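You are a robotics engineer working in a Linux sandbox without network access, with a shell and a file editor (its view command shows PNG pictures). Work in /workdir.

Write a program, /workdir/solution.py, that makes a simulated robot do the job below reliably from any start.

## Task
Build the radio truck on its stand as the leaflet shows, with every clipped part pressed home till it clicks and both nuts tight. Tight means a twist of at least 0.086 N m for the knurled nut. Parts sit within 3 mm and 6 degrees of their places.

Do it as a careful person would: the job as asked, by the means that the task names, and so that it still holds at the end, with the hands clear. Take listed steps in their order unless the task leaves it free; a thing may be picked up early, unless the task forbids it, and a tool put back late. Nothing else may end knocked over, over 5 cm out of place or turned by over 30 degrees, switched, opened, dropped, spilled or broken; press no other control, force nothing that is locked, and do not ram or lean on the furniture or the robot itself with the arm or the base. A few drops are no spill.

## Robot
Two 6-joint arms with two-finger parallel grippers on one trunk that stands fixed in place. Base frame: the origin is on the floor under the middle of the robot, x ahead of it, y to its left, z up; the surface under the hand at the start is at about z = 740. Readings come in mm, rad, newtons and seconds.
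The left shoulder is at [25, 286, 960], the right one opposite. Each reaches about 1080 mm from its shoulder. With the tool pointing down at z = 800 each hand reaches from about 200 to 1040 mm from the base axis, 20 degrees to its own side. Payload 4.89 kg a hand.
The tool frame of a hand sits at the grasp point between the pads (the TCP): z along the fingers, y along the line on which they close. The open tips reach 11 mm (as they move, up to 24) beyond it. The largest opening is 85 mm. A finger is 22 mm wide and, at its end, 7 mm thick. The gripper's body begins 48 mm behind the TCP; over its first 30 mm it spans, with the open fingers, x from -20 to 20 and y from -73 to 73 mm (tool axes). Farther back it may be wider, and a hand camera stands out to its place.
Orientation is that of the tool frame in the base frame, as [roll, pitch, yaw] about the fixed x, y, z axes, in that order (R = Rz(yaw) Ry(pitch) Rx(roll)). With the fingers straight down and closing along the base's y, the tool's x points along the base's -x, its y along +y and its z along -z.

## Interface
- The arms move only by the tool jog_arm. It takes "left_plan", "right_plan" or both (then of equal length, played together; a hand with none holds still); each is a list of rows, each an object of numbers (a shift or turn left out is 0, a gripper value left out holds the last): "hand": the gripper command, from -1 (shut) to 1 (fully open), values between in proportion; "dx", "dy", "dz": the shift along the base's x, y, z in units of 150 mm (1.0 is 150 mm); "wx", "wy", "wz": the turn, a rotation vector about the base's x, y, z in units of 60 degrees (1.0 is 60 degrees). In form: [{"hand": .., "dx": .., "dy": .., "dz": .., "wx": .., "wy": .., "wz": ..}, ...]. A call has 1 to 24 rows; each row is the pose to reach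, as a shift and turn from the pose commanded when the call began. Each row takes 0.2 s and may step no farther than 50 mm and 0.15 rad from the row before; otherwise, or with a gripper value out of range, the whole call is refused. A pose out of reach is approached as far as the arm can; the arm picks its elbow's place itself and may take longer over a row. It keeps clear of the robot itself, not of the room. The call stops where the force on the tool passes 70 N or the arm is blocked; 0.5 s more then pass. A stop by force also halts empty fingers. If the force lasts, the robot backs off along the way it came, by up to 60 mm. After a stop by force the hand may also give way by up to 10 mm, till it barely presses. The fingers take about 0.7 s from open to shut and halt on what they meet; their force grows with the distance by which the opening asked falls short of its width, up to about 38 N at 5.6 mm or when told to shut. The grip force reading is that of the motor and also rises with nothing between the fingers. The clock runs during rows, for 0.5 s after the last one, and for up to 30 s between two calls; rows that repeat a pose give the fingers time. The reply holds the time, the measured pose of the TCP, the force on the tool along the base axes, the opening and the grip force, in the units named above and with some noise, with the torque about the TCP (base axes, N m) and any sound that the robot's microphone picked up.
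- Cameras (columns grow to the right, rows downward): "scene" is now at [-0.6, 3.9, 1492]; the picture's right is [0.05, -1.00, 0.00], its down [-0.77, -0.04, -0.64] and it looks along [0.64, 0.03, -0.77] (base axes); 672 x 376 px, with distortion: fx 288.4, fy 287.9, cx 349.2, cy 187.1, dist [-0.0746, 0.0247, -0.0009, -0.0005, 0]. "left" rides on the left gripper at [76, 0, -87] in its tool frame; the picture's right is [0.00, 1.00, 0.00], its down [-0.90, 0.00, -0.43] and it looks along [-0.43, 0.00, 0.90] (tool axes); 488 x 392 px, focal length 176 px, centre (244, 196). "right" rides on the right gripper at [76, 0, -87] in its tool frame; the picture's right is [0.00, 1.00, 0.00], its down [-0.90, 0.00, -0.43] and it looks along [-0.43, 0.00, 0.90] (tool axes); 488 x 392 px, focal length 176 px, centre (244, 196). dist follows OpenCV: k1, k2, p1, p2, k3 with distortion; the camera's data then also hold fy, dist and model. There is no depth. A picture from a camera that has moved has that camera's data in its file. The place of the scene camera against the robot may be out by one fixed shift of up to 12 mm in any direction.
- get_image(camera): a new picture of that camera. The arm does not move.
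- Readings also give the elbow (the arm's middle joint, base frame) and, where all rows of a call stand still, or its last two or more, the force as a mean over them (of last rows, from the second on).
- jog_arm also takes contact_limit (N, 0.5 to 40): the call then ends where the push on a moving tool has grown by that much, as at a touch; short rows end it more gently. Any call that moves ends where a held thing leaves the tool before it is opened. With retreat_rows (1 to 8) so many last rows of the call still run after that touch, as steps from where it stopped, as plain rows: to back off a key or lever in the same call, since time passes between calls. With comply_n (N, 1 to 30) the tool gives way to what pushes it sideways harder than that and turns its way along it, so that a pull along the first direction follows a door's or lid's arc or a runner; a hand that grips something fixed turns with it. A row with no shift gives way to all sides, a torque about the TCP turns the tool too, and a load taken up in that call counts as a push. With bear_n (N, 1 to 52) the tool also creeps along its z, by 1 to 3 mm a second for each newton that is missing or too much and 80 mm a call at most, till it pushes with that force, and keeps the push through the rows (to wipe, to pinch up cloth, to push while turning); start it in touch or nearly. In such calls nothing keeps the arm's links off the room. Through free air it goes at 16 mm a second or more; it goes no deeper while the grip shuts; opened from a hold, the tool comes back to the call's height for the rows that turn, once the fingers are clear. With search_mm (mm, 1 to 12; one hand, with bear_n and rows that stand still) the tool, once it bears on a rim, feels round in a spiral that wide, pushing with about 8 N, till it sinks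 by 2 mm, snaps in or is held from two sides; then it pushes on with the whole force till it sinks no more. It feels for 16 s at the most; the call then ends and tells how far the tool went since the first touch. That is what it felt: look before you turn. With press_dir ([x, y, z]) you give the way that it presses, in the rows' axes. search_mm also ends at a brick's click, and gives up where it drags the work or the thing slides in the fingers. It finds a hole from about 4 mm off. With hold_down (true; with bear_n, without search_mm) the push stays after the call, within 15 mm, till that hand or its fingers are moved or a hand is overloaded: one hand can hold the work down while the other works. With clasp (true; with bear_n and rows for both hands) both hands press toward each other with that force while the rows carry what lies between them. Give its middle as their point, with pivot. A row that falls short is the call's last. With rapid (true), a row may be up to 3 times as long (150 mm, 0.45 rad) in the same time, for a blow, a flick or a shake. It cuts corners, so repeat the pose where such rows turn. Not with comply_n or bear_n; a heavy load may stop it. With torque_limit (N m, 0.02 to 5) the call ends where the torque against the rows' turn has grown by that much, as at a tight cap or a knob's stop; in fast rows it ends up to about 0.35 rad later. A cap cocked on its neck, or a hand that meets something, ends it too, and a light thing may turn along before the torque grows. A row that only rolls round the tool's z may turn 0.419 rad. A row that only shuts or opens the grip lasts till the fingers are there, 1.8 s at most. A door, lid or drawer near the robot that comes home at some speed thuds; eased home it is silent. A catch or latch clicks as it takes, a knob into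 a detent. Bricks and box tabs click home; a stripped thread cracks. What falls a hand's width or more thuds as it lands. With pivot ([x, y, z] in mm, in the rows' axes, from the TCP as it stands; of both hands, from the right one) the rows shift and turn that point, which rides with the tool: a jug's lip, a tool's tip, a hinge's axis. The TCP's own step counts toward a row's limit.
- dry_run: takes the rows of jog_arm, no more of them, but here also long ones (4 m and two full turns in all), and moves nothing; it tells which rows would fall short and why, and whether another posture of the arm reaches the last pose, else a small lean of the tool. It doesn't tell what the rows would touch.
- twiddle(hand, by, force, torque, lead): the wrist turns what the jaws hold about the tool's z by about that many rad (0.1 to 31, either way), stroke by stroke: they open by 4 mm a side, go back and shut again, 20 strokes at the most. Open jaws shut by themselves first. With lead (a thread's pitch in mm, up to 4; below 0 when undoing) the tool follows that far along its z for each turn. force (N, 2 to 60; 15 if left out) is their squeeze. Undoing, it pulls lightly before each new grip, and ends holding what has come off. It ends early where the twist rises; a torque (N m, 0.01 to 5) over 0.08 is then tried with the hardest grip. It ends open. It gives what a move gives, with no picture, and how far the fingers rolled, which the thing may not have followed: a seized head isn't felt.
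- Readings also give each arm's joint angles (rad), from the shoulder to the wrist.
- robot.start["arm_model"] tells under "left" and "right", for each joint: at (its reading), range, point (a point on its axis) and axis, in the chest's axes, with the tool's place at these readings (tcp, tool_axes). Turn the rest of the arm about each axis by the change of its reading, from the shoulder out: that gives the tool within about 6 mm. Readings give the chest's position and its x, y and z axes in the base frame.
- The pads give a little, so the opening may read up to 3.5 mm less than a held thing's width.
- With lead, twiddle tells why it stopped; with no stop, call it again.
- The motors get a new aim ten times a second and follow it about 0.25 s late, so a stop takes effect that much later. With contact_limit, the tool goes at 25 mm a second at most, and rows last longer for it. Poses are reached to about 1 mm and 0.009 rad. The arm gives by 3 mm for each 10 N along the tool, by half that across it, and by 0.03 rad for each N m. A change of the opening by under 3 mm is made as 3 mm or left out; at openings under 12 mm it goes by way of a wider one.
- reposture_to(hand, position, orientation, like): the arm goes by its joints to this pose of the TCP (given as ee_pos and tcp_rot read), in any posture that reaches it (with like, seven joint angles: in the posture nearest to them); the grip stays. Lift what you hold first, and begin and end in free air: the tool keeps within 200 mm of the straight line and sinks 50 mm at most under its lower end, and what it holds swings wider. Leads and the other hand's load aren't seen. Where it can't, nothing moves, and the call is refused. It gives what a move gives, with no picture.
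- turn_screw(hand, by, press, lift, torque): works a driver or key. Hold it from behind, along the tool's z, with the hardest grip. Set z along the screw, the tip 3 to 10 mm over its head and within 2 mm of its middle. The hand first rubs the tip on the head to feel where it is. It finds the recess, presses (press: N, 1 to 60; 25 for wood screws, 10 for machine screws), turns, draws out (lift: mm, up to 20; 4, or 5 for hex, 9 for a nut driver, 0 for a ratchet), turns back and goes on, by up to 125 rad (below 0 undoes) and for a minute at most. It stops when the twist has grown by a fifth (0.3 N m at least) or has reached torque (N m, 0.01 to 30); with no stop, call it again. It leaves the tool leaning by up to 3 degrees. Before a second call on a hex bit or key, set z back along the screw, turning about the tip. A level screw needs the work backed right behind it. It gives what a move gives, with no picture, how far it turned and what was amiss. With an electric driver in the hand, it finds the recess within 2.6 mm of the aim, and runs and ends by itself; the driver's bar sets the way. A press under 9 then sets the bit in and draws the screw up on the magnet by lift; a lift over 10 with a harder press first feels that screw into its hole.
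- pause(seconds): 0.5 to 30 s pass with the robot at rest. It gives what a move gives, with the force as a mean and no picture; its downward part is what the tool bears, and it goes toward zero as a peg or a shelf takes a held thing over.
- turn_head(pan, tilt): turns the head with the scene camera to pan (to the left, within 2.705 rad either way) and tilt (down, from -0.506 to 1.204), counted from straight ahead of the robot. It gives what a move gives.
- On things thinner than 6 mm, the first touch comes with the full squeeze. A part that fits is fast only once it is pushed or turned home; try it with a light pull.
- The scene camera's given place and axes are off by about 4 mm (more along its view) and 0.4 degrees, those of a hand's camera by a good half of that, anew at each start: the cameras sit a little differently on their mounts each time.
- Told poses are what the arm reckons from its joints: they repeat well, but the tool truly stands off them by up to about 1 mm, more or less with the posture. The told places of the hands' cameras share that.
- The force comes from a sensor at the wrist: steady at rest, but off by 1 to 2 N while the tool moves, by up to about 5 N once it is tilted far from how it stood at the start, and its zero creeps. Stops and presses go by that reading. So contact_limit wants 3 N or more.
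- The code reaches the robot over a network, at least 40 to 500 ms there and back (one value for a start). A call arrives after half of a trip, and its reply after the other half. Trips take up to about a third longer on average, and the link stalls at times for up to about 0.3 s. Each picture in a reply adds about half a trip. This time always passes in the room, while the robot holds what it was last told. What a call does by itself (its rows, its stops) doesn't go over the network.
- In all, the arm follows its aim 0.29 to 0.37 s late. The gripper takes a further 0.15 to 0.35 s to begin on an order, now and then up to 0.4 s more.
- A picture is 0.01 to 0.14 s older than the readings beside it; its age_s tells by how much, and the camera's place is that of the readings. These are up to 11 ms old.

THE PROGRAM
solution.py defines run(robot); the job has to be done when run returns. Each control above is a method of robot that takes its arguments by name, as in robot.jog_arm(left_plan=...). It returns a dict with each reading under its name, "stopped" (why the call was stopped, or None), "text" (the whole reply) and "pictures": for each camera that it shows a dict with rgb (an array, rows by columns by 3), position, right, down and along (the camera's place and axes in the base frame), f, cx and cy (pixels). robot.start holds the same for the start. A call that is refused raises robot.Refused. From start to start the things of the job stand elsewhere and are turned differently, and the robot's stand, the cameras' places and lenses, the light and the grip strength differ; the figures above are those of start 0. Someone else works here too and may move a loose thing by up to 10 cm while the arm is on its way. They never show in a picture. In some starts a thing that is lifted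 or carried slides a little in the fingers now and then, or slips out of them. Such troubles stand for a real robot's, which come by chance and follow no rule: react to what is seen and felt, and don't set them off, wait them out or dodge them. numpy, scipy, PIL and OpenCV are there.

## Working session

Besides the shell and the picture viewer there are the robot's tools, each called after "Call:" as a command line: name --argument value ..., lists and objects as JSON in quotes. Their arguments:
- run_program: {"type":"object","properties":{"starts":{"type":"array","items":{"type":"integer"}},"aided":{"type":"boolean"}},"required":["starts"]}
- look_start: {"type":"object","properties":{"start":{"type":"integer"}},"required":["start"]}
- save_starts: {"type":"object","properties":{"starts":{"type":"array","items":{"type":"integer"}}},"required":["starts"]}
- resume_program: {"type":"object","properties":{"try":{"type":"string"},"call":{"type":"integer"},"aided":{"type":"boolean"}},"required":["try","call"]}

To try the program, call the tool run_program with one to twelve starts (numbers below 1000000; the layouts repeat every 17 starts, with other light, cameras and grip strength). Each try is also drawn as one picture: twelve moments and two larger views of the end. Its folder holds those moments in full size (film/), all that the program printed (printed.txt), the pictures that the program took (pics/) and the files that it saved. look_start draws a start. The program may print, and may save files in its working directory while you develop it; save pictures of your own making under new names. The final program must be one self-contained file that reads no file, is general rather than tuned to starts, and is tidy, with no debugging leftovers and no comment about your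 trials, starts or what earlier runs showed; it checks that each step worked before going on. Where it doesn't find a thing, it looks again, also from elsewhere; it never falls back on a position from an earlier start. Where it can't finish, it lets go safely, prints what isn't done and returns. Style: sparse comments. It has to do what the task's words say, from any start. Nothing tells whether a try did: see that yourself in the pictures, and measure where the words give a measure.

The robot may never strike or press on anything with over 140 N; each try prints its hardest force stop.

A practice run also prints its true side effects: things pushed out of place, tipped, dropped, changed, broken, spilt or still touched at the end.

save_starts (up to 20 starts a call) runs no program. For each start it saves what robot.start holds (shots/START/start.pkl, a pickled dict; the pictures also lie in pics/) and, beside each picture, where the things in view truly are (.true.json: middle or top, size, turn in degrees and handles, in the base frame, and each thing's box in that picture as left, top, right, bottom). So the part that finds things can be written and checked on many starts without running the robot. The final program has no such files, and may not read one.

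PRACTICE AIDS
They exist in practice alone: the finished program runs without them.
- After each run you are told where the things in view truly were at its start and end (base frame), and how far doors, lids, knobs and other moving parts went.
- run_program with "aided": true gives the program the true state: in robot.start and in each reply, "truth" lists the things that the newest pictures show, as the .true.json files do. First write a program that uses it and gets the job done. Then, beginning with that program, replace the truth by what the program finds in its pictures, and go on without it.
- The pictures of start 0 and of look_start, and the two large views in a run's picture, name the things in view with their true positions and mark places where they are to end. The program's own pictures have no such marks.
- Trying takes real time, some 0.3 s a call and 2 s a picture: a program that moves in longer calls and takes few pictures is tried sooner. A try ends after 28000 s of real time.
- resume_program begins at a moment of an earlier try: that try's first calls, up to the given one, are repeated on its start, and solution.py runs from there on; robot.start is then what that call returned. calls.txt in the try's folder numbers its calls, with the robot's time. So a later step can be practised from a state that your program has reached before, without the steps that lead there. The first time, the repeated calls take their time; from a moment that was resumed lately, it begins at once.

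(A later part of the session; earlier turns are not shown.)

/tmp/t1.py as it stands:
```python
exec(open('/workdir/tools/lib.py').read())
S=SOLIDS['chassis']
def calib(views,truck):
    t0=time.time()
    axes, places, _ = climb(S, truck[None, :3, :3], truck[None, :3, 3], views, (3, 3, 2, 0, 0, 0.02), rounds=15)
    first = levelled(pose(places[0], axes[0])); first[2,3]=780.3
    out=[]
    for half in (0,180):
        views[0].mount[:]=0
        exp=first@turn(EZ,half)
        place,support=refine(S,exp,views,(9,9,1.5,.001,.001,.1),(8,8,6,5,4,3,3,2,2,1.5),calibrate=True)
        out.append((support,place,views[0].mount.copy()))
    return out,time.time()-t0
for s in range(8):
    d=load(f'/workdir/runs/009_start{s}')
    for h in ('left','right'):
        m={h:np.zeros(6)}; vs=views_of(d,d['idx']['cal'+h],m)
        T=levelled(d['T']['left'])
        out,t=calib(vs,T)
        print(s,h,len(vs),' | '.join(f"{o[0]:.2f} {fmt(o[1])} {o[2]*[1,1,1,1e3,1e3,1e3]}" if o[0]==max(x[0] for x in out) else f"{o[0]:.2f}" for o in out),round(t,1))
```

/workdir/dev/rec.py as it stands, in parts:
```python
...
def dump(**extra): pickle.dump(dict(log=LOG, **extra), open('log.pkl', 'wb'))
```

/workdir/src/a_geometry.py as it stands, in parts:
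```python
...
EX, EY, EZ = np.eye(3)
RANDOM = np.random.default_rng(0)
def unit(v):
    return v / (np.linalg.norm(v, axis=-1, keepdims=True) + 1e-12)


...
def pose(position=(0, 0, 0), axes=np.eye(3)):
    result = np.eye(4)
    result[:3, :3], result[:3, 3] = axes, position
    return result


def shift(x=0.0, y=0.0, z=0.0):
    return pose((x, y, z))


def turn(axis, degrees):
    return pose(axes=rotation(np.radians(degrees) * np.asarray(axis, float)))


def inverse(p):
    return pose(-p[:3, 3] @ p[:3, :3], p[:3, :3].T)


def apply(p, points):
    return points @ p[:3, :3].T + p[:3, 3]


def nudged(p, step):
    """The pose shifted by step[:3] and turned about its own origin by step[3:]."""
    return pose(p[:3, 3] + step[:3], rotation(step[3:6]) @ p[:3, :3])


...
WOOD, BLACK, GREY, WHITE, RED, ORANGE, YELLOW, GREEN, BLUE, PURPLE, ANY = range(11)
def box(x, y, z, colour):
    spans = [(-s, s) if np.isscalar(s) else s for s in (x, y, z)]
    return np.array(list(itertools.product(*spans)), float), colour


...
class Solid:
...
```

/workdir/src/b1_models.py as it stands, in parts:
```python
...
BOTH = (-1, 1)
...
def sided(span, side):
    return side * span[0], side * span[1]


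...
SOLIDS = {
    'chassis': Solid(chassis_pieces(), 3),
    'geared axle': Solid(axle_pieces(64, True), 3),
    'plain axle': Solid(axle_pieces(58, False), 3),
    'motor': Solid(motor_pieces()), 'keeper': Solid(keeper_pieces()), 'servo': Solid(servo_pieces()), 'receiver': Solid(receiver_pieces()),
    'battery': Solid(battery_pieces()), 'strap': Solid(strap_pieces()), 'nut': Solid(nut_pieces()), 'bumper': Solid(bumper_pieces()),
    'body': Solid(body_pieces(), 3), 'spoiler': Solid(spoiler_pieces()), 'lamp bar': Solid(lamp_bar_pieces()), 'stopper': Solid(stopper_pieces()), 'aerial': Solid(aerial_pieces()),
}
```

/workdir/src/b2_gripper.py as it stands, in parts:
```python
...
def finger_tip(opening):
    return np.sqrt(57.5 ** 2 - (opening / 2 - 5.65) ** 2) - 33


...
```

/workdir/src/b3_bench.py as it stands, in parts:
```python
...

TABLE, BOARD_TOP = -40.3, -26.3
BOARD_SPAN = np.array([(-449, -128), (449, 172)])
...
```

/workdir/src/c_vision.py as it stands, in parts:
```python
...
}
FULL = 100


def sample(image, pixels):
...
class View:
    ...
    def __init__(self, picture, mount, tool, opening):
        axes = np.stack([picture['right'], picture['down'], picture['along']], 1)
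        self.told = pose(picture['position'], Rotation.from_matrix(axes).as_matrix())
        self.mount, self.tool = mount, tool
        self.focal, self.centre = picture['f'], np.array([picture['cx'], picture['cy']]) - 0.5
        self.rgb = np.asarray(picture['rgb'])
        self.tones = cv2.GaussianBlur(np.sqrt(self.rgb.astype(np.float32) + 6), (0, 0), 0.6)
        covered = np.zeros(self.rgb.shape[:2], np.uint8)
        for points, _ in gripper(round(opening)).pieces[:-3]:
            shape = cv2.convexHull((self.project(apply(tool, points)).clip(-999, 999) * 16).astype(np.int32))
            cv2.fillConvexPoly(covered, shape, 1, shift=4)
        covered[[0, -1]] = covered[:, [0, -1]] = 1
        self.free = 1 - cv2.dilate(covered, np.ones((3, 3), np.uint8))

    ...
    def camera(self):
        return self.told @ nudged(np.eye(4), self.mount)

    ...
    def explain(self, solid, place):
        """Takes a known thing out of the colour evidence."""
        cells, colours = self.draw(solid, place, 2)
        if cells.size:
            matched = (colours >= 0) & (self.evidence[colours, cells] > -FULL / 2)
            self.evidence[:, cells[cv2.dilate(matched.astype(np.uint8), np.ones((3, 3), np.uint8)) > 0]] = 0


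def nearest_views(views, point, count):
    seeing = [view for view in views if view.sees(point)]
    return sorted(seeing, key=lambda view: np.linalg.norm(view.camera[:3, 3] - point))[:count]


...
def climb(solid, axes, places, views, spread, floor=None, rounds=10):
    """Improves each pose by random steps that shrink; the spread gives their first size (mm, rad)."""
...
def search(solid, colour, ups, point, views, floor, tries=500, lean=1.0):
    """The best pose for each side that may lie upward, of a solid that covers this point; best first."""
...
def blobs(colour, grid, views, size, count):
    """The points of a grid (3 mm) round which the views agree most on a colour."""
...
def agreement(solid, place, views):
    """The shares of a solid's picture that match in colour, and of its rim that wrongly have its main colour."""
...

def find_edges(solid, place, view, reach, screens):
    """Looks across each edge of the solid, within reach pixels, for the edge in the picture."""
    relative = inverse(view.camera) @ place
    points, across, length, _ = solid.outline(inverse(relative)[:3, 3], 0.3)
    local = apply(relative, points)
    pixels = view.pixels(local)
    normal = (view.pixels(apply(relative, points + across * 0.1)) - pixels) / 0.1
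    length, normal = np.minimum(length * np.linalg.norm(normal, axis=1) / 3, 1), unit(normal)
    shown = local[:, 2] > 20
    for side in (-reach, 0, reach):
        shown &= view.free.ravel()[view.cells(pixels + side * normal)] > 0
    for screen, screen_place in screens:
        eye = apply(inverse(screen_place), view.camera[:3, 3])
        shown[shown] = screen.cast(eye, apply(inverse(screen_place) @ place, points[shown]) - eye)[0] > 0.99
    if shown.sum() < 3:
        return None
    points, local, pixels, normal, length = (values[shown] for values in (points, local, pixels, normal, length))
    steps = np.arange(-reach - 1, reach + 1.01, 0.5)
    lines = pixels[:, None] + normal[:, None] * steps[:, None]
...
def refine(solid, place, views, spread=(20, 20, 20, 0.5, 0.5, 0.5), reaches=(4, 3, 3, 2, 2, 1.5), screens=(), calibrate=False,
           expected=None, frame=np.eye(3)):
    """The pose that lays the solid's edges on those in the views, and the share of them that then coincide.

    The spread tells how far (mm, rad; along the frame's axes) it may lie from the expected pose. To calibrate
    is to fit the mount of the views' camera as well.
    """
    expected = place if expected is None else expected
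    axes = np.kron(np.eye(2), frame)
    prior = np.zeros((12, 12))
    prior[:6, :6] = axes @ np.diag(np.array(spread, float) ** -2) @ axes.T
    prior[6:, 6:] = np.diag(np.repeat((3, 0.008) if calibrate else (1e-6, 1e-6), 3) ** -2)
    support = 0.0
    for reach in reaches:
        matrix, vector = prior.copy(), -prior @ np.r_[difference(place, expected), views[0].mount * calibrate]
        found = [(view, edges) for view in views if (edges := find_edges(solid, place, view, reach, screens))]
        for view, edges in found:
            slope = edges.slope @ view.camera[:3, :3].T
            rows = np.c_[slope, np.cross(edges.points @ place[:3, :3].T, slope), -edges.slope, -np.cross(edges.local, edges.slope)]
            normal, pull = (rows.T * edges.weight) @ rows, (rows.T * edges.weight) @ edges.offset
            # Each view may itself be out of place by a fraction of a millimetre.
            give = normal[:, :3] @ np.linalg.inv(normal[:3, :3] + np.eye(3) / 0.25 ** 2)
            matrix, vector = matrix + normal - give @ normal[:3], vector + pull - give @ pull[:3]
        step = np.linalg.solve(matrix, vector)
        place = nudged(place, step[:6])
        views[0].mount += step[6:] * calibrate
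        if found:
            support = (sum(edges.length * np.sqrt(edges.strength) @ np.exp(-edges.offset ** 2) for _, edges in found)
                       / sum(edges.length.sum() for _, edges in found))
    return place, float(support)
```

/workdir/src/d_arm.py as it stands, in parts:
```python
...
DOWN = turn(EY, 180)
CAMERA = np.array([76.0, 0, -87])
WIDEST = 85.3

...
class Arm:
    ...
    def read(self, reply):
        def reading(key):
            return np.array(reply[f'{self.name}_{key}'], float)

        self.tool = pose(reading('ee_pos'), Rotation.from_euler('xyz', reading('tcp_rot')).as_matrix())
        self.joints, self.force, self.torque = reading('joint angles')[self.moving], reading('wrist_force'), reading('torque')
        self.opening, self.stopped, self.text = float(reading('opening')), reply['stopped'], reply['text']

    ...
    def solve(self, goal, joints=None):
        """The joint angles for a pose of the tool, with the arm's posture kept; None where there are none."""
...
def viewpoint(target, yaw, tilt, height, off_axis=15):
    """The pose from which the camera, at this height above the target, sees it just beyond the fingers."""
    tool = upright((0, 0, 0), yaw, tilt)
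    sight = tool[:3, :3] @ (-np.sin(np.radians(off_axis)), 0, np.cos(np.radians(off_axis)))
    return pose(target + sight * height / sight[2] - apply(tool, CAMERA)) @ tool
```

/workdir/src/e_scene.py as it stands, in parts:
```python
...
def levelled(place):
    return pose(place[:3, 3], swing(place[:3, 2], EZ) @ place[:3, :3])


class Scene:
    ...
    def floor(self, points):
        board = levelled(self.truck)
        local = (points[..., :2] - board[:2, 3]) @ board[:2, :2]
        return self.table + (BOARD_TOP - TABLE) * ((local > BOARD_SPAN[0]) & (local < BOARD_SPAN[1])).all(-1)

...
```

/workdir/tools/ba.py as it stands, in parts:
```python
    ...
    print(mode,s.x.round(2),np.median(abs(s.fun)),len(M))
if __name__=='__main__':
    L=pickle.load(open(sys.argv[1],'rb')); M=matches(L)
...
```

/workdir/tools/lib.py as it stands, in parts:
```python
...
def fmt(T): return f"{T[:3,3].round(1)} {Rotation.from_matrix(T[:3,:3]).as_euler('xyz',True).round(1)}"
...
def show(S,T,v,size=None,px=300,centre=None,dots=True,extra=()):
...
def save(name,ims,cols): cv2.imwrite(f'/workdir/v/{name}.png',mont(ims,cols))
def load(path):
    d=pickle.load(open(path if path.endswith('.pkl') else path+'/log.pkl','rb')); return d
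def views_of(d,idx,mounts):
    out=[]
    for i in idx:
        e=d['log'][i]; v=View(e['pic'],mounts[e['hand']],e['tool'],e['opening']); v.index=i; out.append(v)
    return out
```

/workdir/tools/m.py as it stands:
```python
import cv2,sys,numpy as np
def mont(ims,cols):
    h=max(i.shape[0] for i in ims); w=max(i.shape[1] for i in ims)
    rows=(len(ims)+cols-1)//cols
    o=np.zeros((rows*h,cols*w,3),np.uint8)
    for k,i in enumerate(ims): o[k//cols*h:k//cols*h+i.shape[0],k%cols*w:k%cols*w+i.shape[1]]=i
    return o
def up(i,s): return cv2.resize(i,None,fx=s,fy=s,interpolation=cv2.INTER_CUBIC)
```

View /workdir/v/a.png

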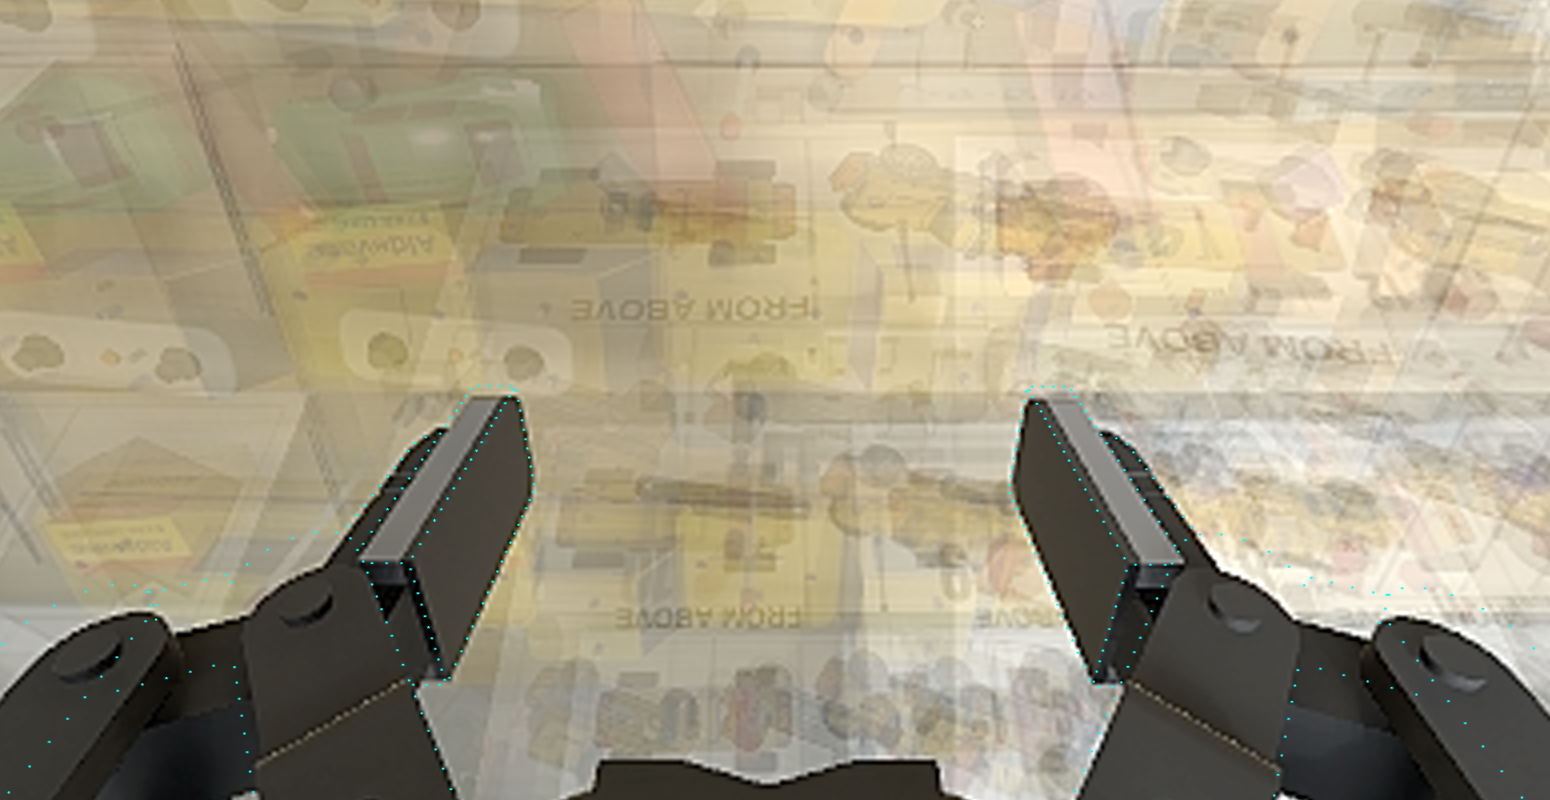

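```bash
cd /workdir; cat > /tmp/t4.py <<'E'
exec(open('/workdir/tools/lib.py').read())
for s in (0,1,6):
    d=load(f'/workdir/runs/009_start{s}')
    for h in ('left','right'):
        m={h:np.zeros(6)}; vs=views_of(d,d['idx']['cal'+h]+d['idx']['sur'+h][::4],m)
        print(s,h)
        for v in vs:
            r=inverse(v.tool)@v.told; e=r[:3,3]-[76,0,-87]
            print('   ',fmt(v.tool),'tool frame',e,'base',v.tool[:3,:3]@e, Rotation.from_matrix(r[:3,:3]).as_euler('xyz',True))
E
python /tmp/t4.py
```

```text
0 left
    [602.9  56.1 904. ] [179.9  20.   40. ] tool frame [ 0.05 -0.13  0.26] base [-0.12  0.07 -0.27] [-25.37  -0.02  89.98]
    [579.4  85.8 904.5] [179.9  28.   94.6] tool frame [0.25 0.49 0.55] base [ 0.49 -0.   -0.6 ] [-25.39   0.05  90.08]
    [589.1  37.  952.9] [179.8   0.  150. ] tool frame [-0.46  0.35  0.8 ] base [ 0.57  0.07 -0.8 ] [-25.46   0.01  90.12]
    [573.8  35.4 900.9] [-179.8   15.  -155. ] tool frame [-0.5   0.24  0.59] base [ 0.47  0.49 -0.45] [-25.52  -0.01  90.13]
    [575.7  -5.1 904.2] [-179.9   28.  -100.1] tool frame [-0.21 -0.19  0.46] base [ 0.26  0.36 -0.3 ] [-25.49  -0.09  90.08]
    [568.1  56.  894. ] [179.8   0.1 -45.2] tool frame [-0.07 -0.18  1.02] base [ 0.07  0.17 -1.02] [-25.59  -0.08  90.12]
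    [488.5 129.3 945.4] [ 179.9    0.2 -180. ] tool frame [-0.74  0.37  0.7 ] base [ 0.75  0.37 -0.7 ] [-25.49   0.05  90.02]
    [638.3 285.1 945.1] [ 179.9    0.2 -179.9] tool frame [-0.65  0.66  0.7 ] base [ 0.65  0.66 -0.7 ] [-25.49   0.04  90.1 ]
    [788.  440.9 945.2] [ 179.9    0.2 -179.9] tool frame [-0.34  0.16  0.6 ] base [ 0.35  0.16 -0.6 ] [-25.47   0.06  90.09]
0 right
    [602.4  24.5 904.2] [180.   20.1 -40. ] tool frame [-1.11 -0.25 -0.06] base [-0.63  0.85  0.44] [-25.46  -0.09  90.04]
    [579.5  -4.9 904.5] [179.9  27.9 -95. ] tool frame [-0.67  0.21  0.38] base [-0.14  0.78 -0.02] [-25.58  -0.05  90.01]
    [588.7  43.7 953.7] [-179.9    0.2 -150.1] tool frame [-0.64  0.58 -0.  ] base [0.26 0.82 0.  ] [-25.48   0.06  90.06]
    [573.7  44.7 901.3] [180.   14.9 155.2] tool frame [ 0.24  0.43 -0.02] base [-0.03  0.49 -0.04] [-25.45   0.03  90.03]
    [574.9  86.2 904.3] [179.7  28.   99.8] tool frame [ 0.06 -0.11 -0.14] base [-0.13  0.1   0.1 ] [-25.39  -0.06  90.04]
    [567.5  24.1 893.1] [179.9   0.   45.1] tool frame [-0.05 -1.01 -0.2 ] base [-0.76  0.68  0.2 ] [-25.4   -0.01  90.04]
    [489.6 -50.8 945.2] [179.8   0.1 180. ] tool frame [0.23 0.77 0.15] base [-0.23  0.77 -0.15] [-25.53   0.11  90.1 ]
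    [ 639.4 -205.1  945.2] [179.8   0.1 179.9] tool frame [0.13 0.39 0.15] base [-0.13  0.39 -0.15] [-25.56   0.11  90.02]
1 left
    [651.4   7.5 904.3] [-179.8   20.1   40.1] tool frame [-0.46 -0.11  0.98] base [-0.66 -0.41 -0.76] [-25.47   0.08  89.93]
    [628.3  37.2 904. ] [179.8  28.2  94.8] tool frame [ 0.09 -0.33  0.72] base [-0.31 -0.28 -0.68] [-25.53   0.1   89.86]
    [638.1 -12.3 953.2] [-179.9    0.   149.9] tool frame [ 0.03 -0.19  1.2 ] base [-0.13 -0.15 -1.2 ] [-25.54  -0.03  89.91]
    [623.2 -13.4 901.2] [-179.9   14.9 -155.1] tool frame [0.45 0.16 0.54] base [-0.34  0.01 -0.64] [-25.47  -0.01  89.96]
    [624.8 -53.4 903.7] [ 179.7   27.9 -100.1] tool frame [0.39 0.57 0.72] base [-0.57  0.09 -0.82] [-25.46  -0.04  89.96]
    [616.9   7.1 893.3] [-180.     0.2  -44.9] tool frame [-0.32  0.5   0.87] base [-0.57 -0.13 -0.87] [-25.56   0.02  89.95]
    [536.8  80.6 945.4] [-179.9    0.1 -179.9] tool frame [-0.07 -0.    0.75] base [ 0.07 -0.   -0.75] [-25.42   0.    89.91]
    [685.8 236.7 945.1] [-179.9    0.1 -179.9] tool frame [ 0.13 -0.    0.65] base [-0.13 -0.   -0.65] [-25.44  -0.    89.92]
    [834.4 393.3 945.2] [-179.8    0.1 -179.9] tool frame [ 0.03 -0.29  0.85] base [-0.03 -0.29 -0.85] [-25.44   0.05  89.91]
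1 right
    [651.1 -26.1 903.6] [179.8  19.9 -40.1] tool frame [ 0.51  0.07 -0.33] base [ 0.41 -0.44  0.13] [-25.54   0.06  89.93]
    [628.6 -56.3 904.1] [-179.8   28.   -94.8] tool frame [-0.02 -0.8  -0.21] base [ 0.79 -0.15  0.2 ] [-25.39   0.1   89.86]
    [638.4  -7.3 953.1] [ 180.     0.1 -149.9] tool frame [-0.27 -0.66 -0.05] base [ 0.57 -0.44  0.05] [-25.51  -0.02  89.94]
    [622.6  -5.1 900.3] [-180.    15.   154.9] tool frame [-1.19 -0.89  0.06] base [ 0.68 -1.3   0.25] [-25.52   0.07  89.91]
    [624.1  34.8 904.1] [179.8  27.9 100.1] tool frame [-1.32  0.39  0.38] base [ 0.62 -1.25  0.28] [-25.5  -0.   89.9]
    [616.6 -26.2 893. ] [-179.8   -0.1   45.2] tool frame [-0.52  0.6   0.15] base [ 0.05 -0.79 -0.15] [-25.56   0.06  89.96]
    [ 538.4 -100.1  945.5] [179.8   0.  179.9] tool frame [-0.9  -0.61 -0.1 ] base [ 0.9  -0.61  0.1 ] [-25.5   -0.05  89.95]
    [ 689.8 -253.5  944.9] [179.8   0.  179.9] tool frame [-0.4  -0.81 -0.  ] base [ 0.4  -0.81  0.  ] [-25.52  -0.02  89.95]
6 left
    [602.3 105.7 904.1] [-179.9   20.1   40. ] tool frame [ 0.24 -0.5   0.51] base [-0.28  0.41 -0.56] [-25.49   0.12  90.01]
    [579.2 135.8 904.2] [179.6  28.1  94.6] tool frame [0.35 0.03 0.03] base [ 0.01  0.3  -0.19] [-25.61  -0.05  90.03]
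    [588.8  86.7 953.1] [179.9   0.1 150.1] tool frame [0.17 0.32 0.65] base [ 0.01  0.37 -0.65] [-25.58  -0.04  90.07]
    [573.4  85.4 900.6] [-180.    14.9 -154.9] tool frame [-0.07  0.28  0.68] base [ 0.11  0.35 -0.64] [-25.53  -0.02  90.01]
    [575.3  45.  903.9] [-179.9   27.8 -100.1] tool frame [-0.04  0.14  0.74] base [-0.07  0.4  -0.63] [-25.48  -0.05  90.02]
    [567.8 105.9 893.3] [179.8   0.2 -45. ] tool frame [-0.53 -0.01  0.87] base [-0.37  0.38 -0.87] [-25.41  -0.03  90.08]
    [488.1 179.4 945.5] [-179.9    0.1  180. ] tool frame [-0.27 -0.07  0.85] base [ 0.27 -0.07 -0.85] [-25.48  -0.03  89.97]
    [637.7 335.1 944.7] [-179.9    0.  -179.9] tool frame [-0.    0.28  0.6 ] base [ 0.    0.28 -0.6 ] [-25.59  -0.05  90.05]
    [786.3 491.4 945. ] [-179.9    0.  -179.9] tool frame [-0.1   0.38  0.6 ] base [ 0.1   0.38 -0.6 ] [-25.6   -0.05  90.06]
6 right
    [602.3  74.5 904.5] [-179.8   20.1  -39.9] tool frame [-0.43  0.64  0.01] base [-0.72 -0.22  0.14] [-25.41   0.    90.06]
    [579.4  44.3 904.4] [-179.9   27.9  -94.7] tool frame [ 0.23  0.59 -0.1 ] base [-0.6  -0.2  -0.02] [-25.44  -0.12  89.98]
    [588.8  92.9 953.7] [ 180.     0.1 -150. ] tool frame [-0.03  0.35  0.25] base [-0.15  0.32 -0.25] [-25.45  -0.14  90.03]
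    [573.4  94.3 900.7] [-179.9   15.1  155.1] tool frame [ 0.38 -0.82 -0.15] base [-0.72 -0.57  0.05] [-25.58  -0.01  89.99]
    [575.8 135.1 904.4] [-179.8   28.   100. ] tool frame [-0.11 -0.93 -0.04] base [-0.9  -0.24  0.09] [-25.62   0.1   90.  ]
    [567.5  74.1 893.8] [-180.     0.    44.9] tool frame [-0.91 -0.16  0.  ] base [-0.75 -0.53  0.  ] [-25.52   0.15  90.08]
    [489.1  -1.2 945.4] [-180.     0.1 -179.9] tool frame [0.13 0.07 0.15] base [-0.13  0.07 -0.15] [-25.57  -0.05  90.04]
    [ 639.8 -154.8  945.6] [-180.     0.1 -180. ] tool frame [ 0.13 -0.41  0.05] base [-0.13 -0.41 -0.05] [-25.54  -0.    90.01]
```

```bash
cd /workdir; cat > /tmp/t5.py <<'E'
exec(open('/tmp/t1.py').read().split('for s in range(8)')[0])
import copy
def pads(tip=10.0,hx=11,th=7,half=42.6):
    return Solid([box(hx, sided((half, half + th), side), (tip - 36.5, tip), BLACK) for side in BOTH],1)
print(finger_tip(85.3))
G=pads()
for s in range(8):
    d=load(f'/workdir/runs/009_start{s}')
    for h in ('left','right'):
        line=''
        for mode in (0,1):
            m={h:np.zeros(6)}; vs=views_of(d,d['idx']['cal'+h],m)
            if mode:
                for v in vs: v.told=pose(v.tool[:3,3]+v.told[:3,:3]@MOUNTR.T@CAMERA,v.told[:3,:3])
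            else: MOUNTR=Rotation.from_euler('xyz',[-25.5,0,90],True).as_matrix()
            bare=[copy.copy(v) for v in vs]
            for v in bare: v.told=pose(CAMERA,MOUNTR); v.free=np.ones_like(v.free)
            p,sup=refine(G,np.eye(4),bare,[1e-3]*3+[1e-5]*3,(7,6,4,3,2,2,1.5),calibrate=True)
            m0=m[h].copy()
            T=levelled(d['T']['left']); T=T if T[0,1]>0 else T@turn(EZ,180)
            axes, places, _ = climb(S, T[None, :3, :3], T[None, :3, 3], vs, (3, 3, 2, 0, 0, 0.02), rounds=15)
            first = levelled(pose(places[0], axes[0])); first[2,3]=780.3
            place,support=refine(S,first,vs,(9,9,1.5,.001,.001,.1),(8,6,4,3,2))
            place,support=refine(S,place,vs,(9,9,1.5,.001,.001,.1),(4,3,3,2,2,2,1.5),calibrate=True)
            p,sup=refine(G,np.eye(4),bare,(3,3,3,1e-4,1e-4,0.01),(3,2,2,1.5,1.5))
            line+=f" | {support:.3f} {place[:3,3].round(1)} grip {p[:3,3].round(1)} {sup:.2f}"
        print(s,h[0],line,m[h]*[1,1,1,1e3,1e3,1e3])
E
python /tmp/t5.py
```

```text
11.014202253363628
0 l  | 0.601 [583.3  40.5 780.7] grip [-0.3  0.1 -0.4] 0.59 | 0.597 [583.   40.2 781.5] grip [-0.5  0.1 -0.4] 0.59 [ 0.63  0.83  2.59  2.54 -2.69 -1.51]
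0 r  | 0.592 [582.9  40.4 781.3] grip [-0.1  0.2 -0.1] 0.59 | 0.591 [583.2  39.7 781.2] grip [-0.3  0.1 -0.1] 0.59 [ 1.19  1.35 -3.47  5.8   1.52 -0.58]
1 l  | 0.608 [632.5  -9.8 780.1] grip [ 0.1 -0.2  0. ] 0.59 | 0.607 [632.9  -9.6 781. ] grip [-0.1  0.1  0. ] 0.59 [-1.07  1.53 -0.32  0.21 -0.83  0.49]
1 r  | 0.673 [633.2 -10.5 781.2] grip [-0.1 -0.1  0. ] 0.64 | 0.675 [632.8  -9.7 780.8] grip [-0.5 -0.1  0.4] 0.64 [ 0.39  0.02 -0.08  2.69  0.99 -3.43]
2 l  | 0.641 [633.  -10.3 781. ] grip [-0.2  0.2 -0.4] 0.63 | 0.648 [632.9 -10.2 781.1] grip [-0.3 -0.  -0. ] 0.63 [-0.59 -1.53 -3.41  2.8   0.9   5.78]
2 r  | 0.624 [633.4 -10.2 781. ] grip [-0.  -0.   0.1] 0.61 | 0.628 [632.8 -10.1 781.1] grip [-0.4 -0.2  0.1] 0.61 [ 1.03  2.34  2.14 -0.11  6.62  3.18]
3 l  | 0.647 [683.   -9.3 781.2] grip [-0.1  0.1 -0.4] 0.63 | 0.646 [683.2  -9.5 781.4] grip [-0.4 -0.   0. ] 0.63 [-1.33  0.6   2.67  2.2  -3.9   0.81]
3 r  | 0.660 [682.5  -9.3 781.5] grip [-0.2 -0.1  0.1] 0.65 | 0.660 [682.8  -8.9 781.6] grip [-0.4  0.1 -0.1] 0.65 [ 0.6  -0.49 -2.99  3.91 -2.76 -4.02]
4 l  | 0.539 [733.3  87.9 779.8] grip [ 0.4 -0.1 -1. ] 0.60 | 0.509 [733.1  87.2 780.2] grip [ 0.9 -0.3 -1.6] 0.57 [ 1.82 -0.18  1.5  -0.58 -1.81  4.82]
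4 r  | 0.570 [732.7  90.6 781.6] grip [ 0.1  0.  -0.2] 0.57 | 0.573 [732.8  90.1 781.5] grip [-0.3  0.  -0.1] 0.57 [ 1.21  0.72  0.81 -2.62  3.48 -2.69]
5 l  | 0.496 [733.2  89.7 781.3] grip [ 0.1 -0.1 -0.9] 0.48 | 0.496 [732.8  89.8 781.5] grip [-0.1 -0.1 -0.7] 0.48 [ 0.18  1.57 -2.53 -0.69  3.28  3.29]
5 r  | 0.510 [733.9  90.5 780.1] grip [0.6 0.  0.6] 0.51 | 0.510 [733.8  89.9 780. ] grip [ 0.4 -0.   0.9] 0.50 [-0.61 -1.83 -5.26  2.46  1.44  0.28]
6 l  | 0.621 [583.2  90.3 780.7] grip [-0.   0.1 -0.2] 0.61 | 0.621 [583.2  90.  781.3] grip [-0.2  0.1 -0.2] 0.61 [ 0.49  0.04  1.16  2.25  0.72 -0.2 ]
6 r  | 0.693 [581.8  89.6 780.6] grip [-0.4 -0.   0.1] 0.65 | 0.689 [582.3  90.  781.2] grip [-0.7 -0.1 -0.4] 0.65 [ 0.14  0.36 -1.51  1.2   0.61 -5.99]
7 l  | 0.676 [582.5 -10.1 780.5] grip [-0.1  0.1  0. ] 0.64 | 0.679 [583.  -10.1 781.1] grip [-0.2  0.   0.2] 0.64 [-0.2   2.39  1.43  1.14 -1.66 -2.78]
7 r  | 0.494 [583.  -10.9 781.6] grip [ 0.1  0.1 -0.7] 0.49 | 0.492 [583.  -10.1 781. ] grip [ 0.  -0.  -0.3] 0.50 [-1.98  1.47  1.57 -6.95 -2.83  2.74]
```

```bash
cd /workdir; python - <<'E'
s=open('src/c_vision.py').read()
old=s[s.index("        axes = np.stack([picture['right']"):s.index("        self.mount, self.tool = mount, tool")]
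new='''        axes = Rotation.from_matrix(np.stack([picture['right'], picture['down'], picture['along']], 1)).as_matrix()
        self.told = pose(tool[:3, 3], axes @ CAMERA[:3, :3].T) @ CAMERA
'''
s=s.replace(old,new)
s=s.replace("FULL = 100\n","FULL = 100\nCAMERA = shift(76, 0, -87) @ turn(EZ, 90) @ turn(EX, -25.5)\n")
s=s.replace("def find_edges(solid, place, view, reach, screens):","def find_edges(solid, place, view, reach, screens=()):")
s=s.replace("""    for side in (-reach, 0, reach):
        shown &= view.free""","""    for side in (-reach, 0, reach) if solid is not PADS else ():
        shown &= view.free""")
old=s[s.index("        found = [(view, edges) for view in views if"):s.index("        step = np.linalg.solve(matrix, vector)")]
new='''        found = [(view, edges) for view in views if (edges := find_edges(solid, place, view, reach, screens))]
        for view, edges in found:
            slope = edges.slope @ view.camera[:3, :3].T
            rows = np.c_[slope, np.cross(edges.points @ place[:3, :3].T, slope), -edges.slope, -np.cross(edges.local, edges.slope)]
            normal, pull = (rows.T * edges.weight) @ rows, (rows.T * edges.weight) @ edges.offset
            # Each view may itself be out of place by a fraction of a millimetre.
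            give = normal[:, :3] @ np.linalg.inv(normal[:3, :3] + np.eye(3) / 0.25 ** 2)
            matrix, vector = matrix + normal - give @ normal[:3], vector + pull - give @ pull[:3]
        for view in views if calibrate else ():
            edges = find_edges(PADS, view.told @ inverse(CAMERA), view, reach)
            rows = -np.c_[edges.slope, np.cross(edges.local, edges.slope)]
            matrix[6:, 6:] += (rows.T * edges.weight) @ rows / len(views)
            vector[6:] += (rows.T * edges.weight) @ edges.offset / len(views)
'''
s=s.replace(old,new)
s=s.replace("is to fit the mount of the views' camera as well.","is to fit the mount of the views' camera as well, helped by the open fingers.")
open('src/c_vision.py','w').write(s)
s=open('src/d_arm.py').read()
s=s.replace("CAMERA = np.array([76.0, 0, -87])\n","").replace("apply(tool, CAMERA))","apply(tool, CAMERA[:3, 3]))")
open('src/d_arm.py','w').write(s)
s=open('src/b2_gripper.py').read()
s+='''

PADS = Solid([box((-11.3, 10.7), sided((42.6, 49.6), side), (-26.5, 10), BLACK) for side in BOTH], 1)
'''
open('src/b2_gripper.py','w').write(s)
s=open('src/b3_bench.py').read()
s=s.replace("TABLE, BOARD_TOP = -40.3, -26.3","TABLE, BOARD_TOP = -41.0, -27.0")
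open('src/b3_bench.py','w').write(s)
E
cat > /tmp/t6.py <<'E'
exec(open('/workdir/tools/lib.py').read())
S=SOLIDS['chassis']
res={}
for s in range(8):
    d=load(f'/workdir/runs/009_start{s}')
    for h in ('left','right'):
        m={h:np.zeros(6)}; vs=views_of(d,d['idx']['cal'+h],m)
        T=levelled(d['T']['left']); T=T if T[0,1]>0 else T@turn(EZ,180); T=nudged(T,RANDOM.normal(size=6)*[3,3,0,0,0,.01]); T[2,3]=781
        axes, places, _ = climb(S, T[None, :3, :3], T[None, :3, 3], vs, (3, 3, 0, 0, 0, 0.02), rounds=15)
        first = pose(places[0], axes[0])
        place,support=refine(S,first,vs,(9,9,.7,.001,.001,.1),(8,8,7,6,5,4,4,3,3,2,2,1.5),calibrate=True)
        res[s,h]=(place,m[h].copy())
        print(s,h[0],f"{support:.3f} {fmt(first)} {fmt(place)}",m[h]*[1,1,1,1e3,1e3,1e3])
        if (s,h)==(4,'left'): save('a',[show(S,place,v,size=320,px=480) for v in vs],3)
pickle.dump(res,open('/tmp/cal.pkl','wb'))
E
python /tmp/t6.py
```

```text
0 l 0.597 [582.8  41.5 781. ] [ -0.   -0.  -89.9] [583.   40.2 781. ] [  0.    0.  -90.2] [ 0.35  0.37  2.94  1.89 -1.12 -3.44]
0 r 0.597 [582.7  43.  781. ] [ -0.   -0.  -89.4] [583.2  39.7 780.9] [ -0.    0.  -90.1] [ 1.2   1.32 -3.44  6.25  1.15  0.95]
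1 l 0.606 [631.5 -20.5 781. ] [  0.   -0.  -89.9] [632.9  -9.6 781.1] [ -0.   -0.  -89.8] [-1.17  1.72 -0.33  0.73 -0.65  1.1 ]
1 r 0.672 [632.1  -9.8 781. ] [  0.  -0. -89.] [632.8  -9.7 781. ] [ -0.   -0.  -89.9] [ 0.68  0.06 -0.41  2.17 -0.53 -1.84]
2 l 0.649 [631.8  -7.4 781. ] [ -0.    0.  -88.8] [632.9 -10.1 781. ] [ -0.   -0.  -90.1] [-0.56 -1.5  -3.4   3.18  0.81  5.92]
2 r 0.626 [631.5  -7.7 781. ] [ -0.    0.  -88.9] [632.9 -10.1 781.1] [ -0.  -0. -90.] [ 1.42  2.27  2.08 -0.48  5.1   3.58]
3 l 0.645 [682.9  -9.2 781. ] [ -0.  -0. -89.] [683.2  -9.5 781.3] [ -0.   0. -90.] [-1.39  0.54  2.64  1.89 -3.44  0.15]
3 r 0.661 [682.   -6.6 781. ] [ -0.  -0. -89.] [682.9  -8.9 781.3] [ -0.    0.  -89.9] [ 0.54 -0.65 -2.91  3.93 -2.74 -3.56]
4 l 0.610 [732.4  89.4 781. ] [ -0.    0.  -89.9] [733.   88.6 780.7] [  0.   0. -90.] [ 1.64  0.34  3.56  1.66  0.68 -1.73]
4 r 0.571 [731.6  91.  781. ] [ -0.    0.  -89.8] [732.8  90.1 781.3] [ -0.  -0. -90.] [ 1.14  0.66  0.9  -2.56  3.68 -2.62]
5 l 0.480 [731.6  93.5 781. ] [  0.    0.  -89.2] [732.8  89.7 781. ] [ -0.   -0.  -90.2] [ 0.54  2.33 -2.01  3.    1.58  4.94]
5 r 0.494 [732.7  93.6 781. ] [  0.    0.  -88.5] [733.7  89.9 780.9] [ -0.   0. -90.] [-0.59 -0.35 -5.62  6.12  1.54  0.28]
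6 l 0.620 [583.2  90.2 781. ] [  0.    0.  -89.8] [583.2  90.  781.1] [  0.  -0. -90.] [0.5  0.02 1.31 2.48 0.41 0.73]
6 r 0.692 [581.8  89.7 781. ] [  0.    0.  -89.5] [582.3  90.  780.7] [  0.   -0.  -89.8] [ 0.46 -0.25 -1.19  0.1  -0.99 -4.43]
7 l 0.678 [581.2  -9.8 781. ] [  0.   -0.  -88.8] [583.  -10.1 781.3] [  0.   -0.  -90.1] [-0.23  2.54  1.26  1.19 -1.51 -2.81]
7 r 0.487 [578.6  -5.4 781. ] [  0.   -0.  -88.6] [583.  -10.1 780.7] [ -0.    0.  -90.2] [-1.99  1.66  1.79 -5.96 -2.76  2.11]
```

```bash
cd /workdir; cat > /tmp/t7.py <<'E'
import json,glob,collections
rows=collections.defaultdict(dict)
for s in range(17):
    seen={}
    for f in sorted(glob.glob(f'shots/{s}/pics/*.true.json')):
        d=json.load(open(f)); 
        for t in (d if isinstance(d,list) else d.get('things')):
            seen[(t['name'],tuple(t['centre']))]=t
    for (n,c),t in seen.items(): rows[n].setdefault(s,[]).append(f"{t.get('tilt')}"+('' if t['foot_top_z'][0]>750 else 't'))
for n,r in rows.items(): print(n[:14].ljust(14),' '.join(f"{s}:"+'/'.join(v) for s,v in r.items()))
E
python /tmp/t7.py; python - <<'E'
import pickle
d=pickle.load(open('/workdir/runs/009_start3/log.pkl','rb'))
print(d['log'][5]['truth'][:2] if d['log'][5]['truth'] else None)
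E
```

```text
geared axle    0:0 1:0 2:0t 3:28t 4:0 5:8t 6:8t 7:0 8:144t 9:0 10:0 11:0 12:0 13:0 14:0 15:0 16:22t
plain axle     0:8t 1:8t 2:0 3:0 4:0 5:8t 6:0 7:8t 8:0 9:8t 10:0t 11:8t 12:0 13:0 14:0 15:0 16:34t
battery pack   0:24t 1:0t 2:14t 3:0 4:17t 5:0 6:0 7:15t 8:0 9:0 10:0 11:0 12:0 13:0t 14:0t 15:0t 16:0
battery strap  0:0 1:0 2:0 3:16t 4:0 5:0 6:0 7:0 8:0 9:0 10:0 11:0 12:0 13:0 14:0 15:0 16:0
truck body     0:8t 1:7t 2:0 3:0 4:0 5:0 6:0 7:5t 8:0 9:0 10:0 11:7t 12:0 13:6t 14:0 15:0 16:8t
truck motor    0:0 1:0 2:0 3:0t 4:3t 5:0 6:0t 7:0 8:0 9:0t 10:90t 11:0t 12:0t 13:0 14:0 15:0 16:0t
axle keeper    0:0/14t 1:0t/16t 2:14t/0 3:0/0 4:0t/0t 5:14t/0t 6:180/0t 7:0t/0 8:14t/55t 9:0/0t 10:14t/0 11:15t/0t 12:0t/0 13:0/0 14:55t/0 15:14t/0 16:14t/55t
steering servo 0:0t 1:90t 2:90t 3:90 4:90 5:90 6:90 7:90t 8:90t 9:90 10:90 11:90t 12:131t 13:90 14:69t 15:90 16:90
receiver       0:0t 1:0 2:90t 3:0t 4:0 5:0 6:0 7:90t 8:0t 9:0t 10:0t 11:0 12:0t 13:0t 14:0t 15:0 16:0
knurled nut    0:0t/0 1:0t/0 2:0/0 3:0t/0 4:0/0 5:0t/0 6:0/0 7:0/0 8:0/0t 9:0 10:0/0 11:0t/0 12:0/0 13:0/0t 14:0/0 15:0t/0 16:0/0
bumper         0:0/26t 1:0t/0 2:0t/90t 3:0/0 4:0/28t 5:0/0 6:0/16t 7:0t/0 8:0/0 9:0/19t 10:0/0t 11:0t/0t 12:0/0 13:0t/23t 14:17t/0 15:0/18t 16:0/0
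post stopper   0:0/0 1:0/0 2:0 3:0/0 4:0t 5:0/0 6:0/0t 7:0/0 8:0/0 9:0/0t 10:0/0 11:0t/0 12:0/0 13:0/0 14:87t/0 15:0/0 16:0/0
spoiler        2:0t 4:0 9:0
[{'name': 'geared axle', 'centre': [510.0, 355.0, 770.0], 'size': [59.0, 128.0, 59.0], 'yaw': 177.0, 'tilt': 28, 'foot_top_z': [730.0, 810.0]}, {'name': 'plain axle', 'centre': [802.0, 83.0, 784.0], 'size': [59.0, 116.0, 59.0], 'yaw': -163.0, 'tilt': 0, 'foot_top_z': [754.0, 813.0]}]
```

```bash
cd /workdir; cat > /tmp/t8.py <<'E'
exec(open('/workdir/tools/lib.py').read())
cal=pickle.load(open('/tmp/cal.pkl','rb'))
ALL=[EZ,-EZ,EX,-EX,EY,-EY]
KINDS={'body':(YELLOW,1,[EZ]),'geared axle':(BLACK,1,[EZ]),'plain axle':(BLACK,1,[EZ]),'spoiler':(RED,1,[EZ,-EZ,EX,-EX,EY]),'battery':(BLUE,1,[EZ,-EZ,EY]),
 'keeper':(BLUE,2,[EZ,-EZ,unit(EX+.7*EZ)]),'bumper':(ORANGE,2,[EZ,EX]),'motor':(RED,1,[EZ,EY,-EY]),'servo':(PURPLE,1,[EZ,EY,-EY,EX,-EX]),'receiver':(GREEN,1,[EZ,-EZ,EY]),
 'strap':(BLACK,1,[EZ,-EZ,EY]),'lamp bar':(BLACK,1,[EZ,-EZ,EX,-EX]),'nut':(RED,2,[EZ,EX]),'stopper':(BLACK,2,[EZ,EX])}
NAMES={'truck body':'body','battery pack':'battery','axle keeper':'keeper','truck motor':'motor','steering servo':'servo','battery strap':'strap','knurled nut':'nut','post stopper':'stopper','light bar':'lamp bar'}
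def detect(scene,views,verbose=False):
    for v in views:
        v.explain(SOLIDS['chassis'],scene.truck); v.explain(SOLIDS['aerial'],scene.truck@shift(255,17,-12))
    local=np.stack(np.meshgrid(np.arange(-590,480,3.),np.arange(-260,340,3.),[0.]),-1)[:,:,0]
    grid=apply(scene.room,local)
    out=[]
    for kind,(colour,count,ups) in KINDS.items():
        solid=SOLIDS[kind]; size=(solid.high-solid.low).min()
        grid[...,2]=scene.floor(grid)+min(size/2,25)
        cands=[]
        for point in blobs(colour,grid,views,min(size,30),14):
            near=nearest_views(views,point,4)
            if not near: continue
            score,place=search(solid,colour,ups,point,near,scene.floor)[0]
            a=agreement(solid,place,near)
            cands.append((score,a,place))
        cands.sort(key=lambda c:-c[0]*(1-c[1][1]))
        got=[]
        for c in cands:
            if all(np.linalg.norm(apply(c[2],solid.middle)-apply(g[2],solid.middle))>solid.radius for g in got): got.append(c)
        for c in got[:count]:
            for v in views: v.explain(solid,c[2])
            out.append((kind,c))
        if verbose: print(kind,[(int(c[0]),round(c[1][0],2),round(c[1][1],2)) for c in got[:count+2]])
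    return out
if __name__=='__main__':
  for s in map(int,sys.argv[1:]):
    d=load(f'/workdir/runs/009_start{s}')
    m={h:cal[s,h][1] for h in ('left','right')}
    views=views_of(d,range(2,len(d['log'])),m)
    scene=Scene(cal[s,'left'][0])
    t0=time.time(); out=detect(scene,views,True); print('time',time.time()-t0)
    truth={}
    for e in d['log']:
        for t in e['truth'] or []: truth[t['name'],tuple(t['centre'])]=t
    ims=[]
    for kind,c in out:
        mid=apply(c[2],SOLIDS[kind].middle)
        ts=[t for t in truth.values() if NAMES.get(t['name'],t['name'])==kind]
        e=min([np.linalg.norm(mid-t['centre']) for t in ts],default=-1)
        im=show(SOLIDS[kind],c[2],nearest_views(views,mid,1)[0],px=200); cv2.putText(im,f"{kind} {e:.0f}",(2,12),0,.45,(0,0,255),1); ims.append(im)
    save(f'det{s}',ims,9)
E
python /tmp/t8.py 0 5
```

```text
body [(10061, 0.68, 0.04), (-776, -0.74, 0.02), (-1419, -0.08, 0.01)]
geared axle [(2456, 0.77, 0.01), (1753, 0.5, 0.01), (2096, 0.69, 0.42)]
plain axle [(2101, 0.75, 0.0), (1756, 0.76, 0.47), (1681, 0.55, 0.48)]
spoiler [(2984, 0.91, 0.22), (10, 0.0, 0.0), (0, -0.0, 0.0)]
battery [(1012, 0.77, 0.04), (666, 0.48, 0.08), (577, 0.43, 0.12)]
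keeper [(1395, 0.88, 0.0), (1287, 0.92, 0.01), (47, 0.03, 0.02), (0, 0.0, 0.0)]
bumper [(915, 0.86, 0.01), (878, 0.9, 0.0), (87, 0.09, 0.01), (37, 0.02, 0.01)]
motor [(60, -0.08, 0.0), (37, 0.02, 0.03), (31, 0.05, 0.0)]
servo [(277, 0.78, 0.0), (0, 0.0, 0.0), (0, 0.0, 0.0)]
receiver [(391, 0.85, 0.0), (0, 0.0, 0.0), (0, 0.0, 0.0)]
strap [(686, 0.66, 0.0), (763, 0.63, 0.35), (752, 0.63, 0.41)]
lamp bar [(533, 0.7, 0.36), (524, 0.7, 0.36), (560, 0.72, 0.44)]
nut [(139, 0.72, 0.01), (100, 0.68, 0.01), (9, 0.03, 0.01), (5, 0.01, 0.11)]
stopper [(155, 0.75, 0.23), (149, 0.68, 0.44), (148, 0.73, 0.47), (141, 0.64, 0.5)]
time 23.44354820251465
body [(9274, 0.62, 0.04), (-384, -0.48, 0.0), (-1142, -0.07, 0.01)]
geared axle [(2394, 0.71, 0.02), (1976, 0.53, 0.04), (2193, 0.65, 0.38)]
plain axle [(2254, 0.77, 0.0), (2057, 0.76, 0.38), (1754, 0.58, 0.51)]
spoiler [(1948, 0.81, 0.24), (50, -0.18, 0.11), (3, 0.0, 0.01)]
battery [(1443, 0.78, 0.09), (856, 0.67, 0.11), (668, 0.61, 0.01)]
keeper [(1356, 0.94, 0.03), (1213, 0.9, 0.02), (56, 0.01, 0.02), (0, 0.0, 0.0)]
bumper [(863, 0.87, 0.0), (770, 0.84, 0.02), (254, 0.47, 0.19), (205, 0.23, 0.27)]
motor [(23, 0.03, 0.0), (25, 0.03, 0.07), (18, 0.09, 0.0)]
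servo [(587, 0.91, 0.01), (0, 0.0, 0.0), (0, 0.0, 0.0)]
receiver [(328, 0.74, 0.0), (0, 0.0, 0.0), (0, 0.0, 0.0)]
strap [(535, 0.54, 0.0), (851, 0.66, 0.46), (723, 0.6, 0.37)]
lamp bar [(512, 0.68, 0.34), (525, 0.7, 0.41), (520, 0.69, 0.44)]
nut [(147, 0.76, 0.0), (76, 0.54, 0.0), (60, 0.32, 0.08), (18, 0.08, 0.02)]
stopper [(125, 0.66, 0.24), (151, 0.77, 0.52), (142, 0.62, 0.49), (128, 0.63, 0.45)]
time 22.571476221084595
```

```bash
cd /workdir; python - <<'E'
import cv2,numpy as np
cv2.imwrite('v/a.png',np.vstack([cv2.imread('v/det0.png'),cv2.imread('v/det5.png')]))
E
```

```text
(no output)
```

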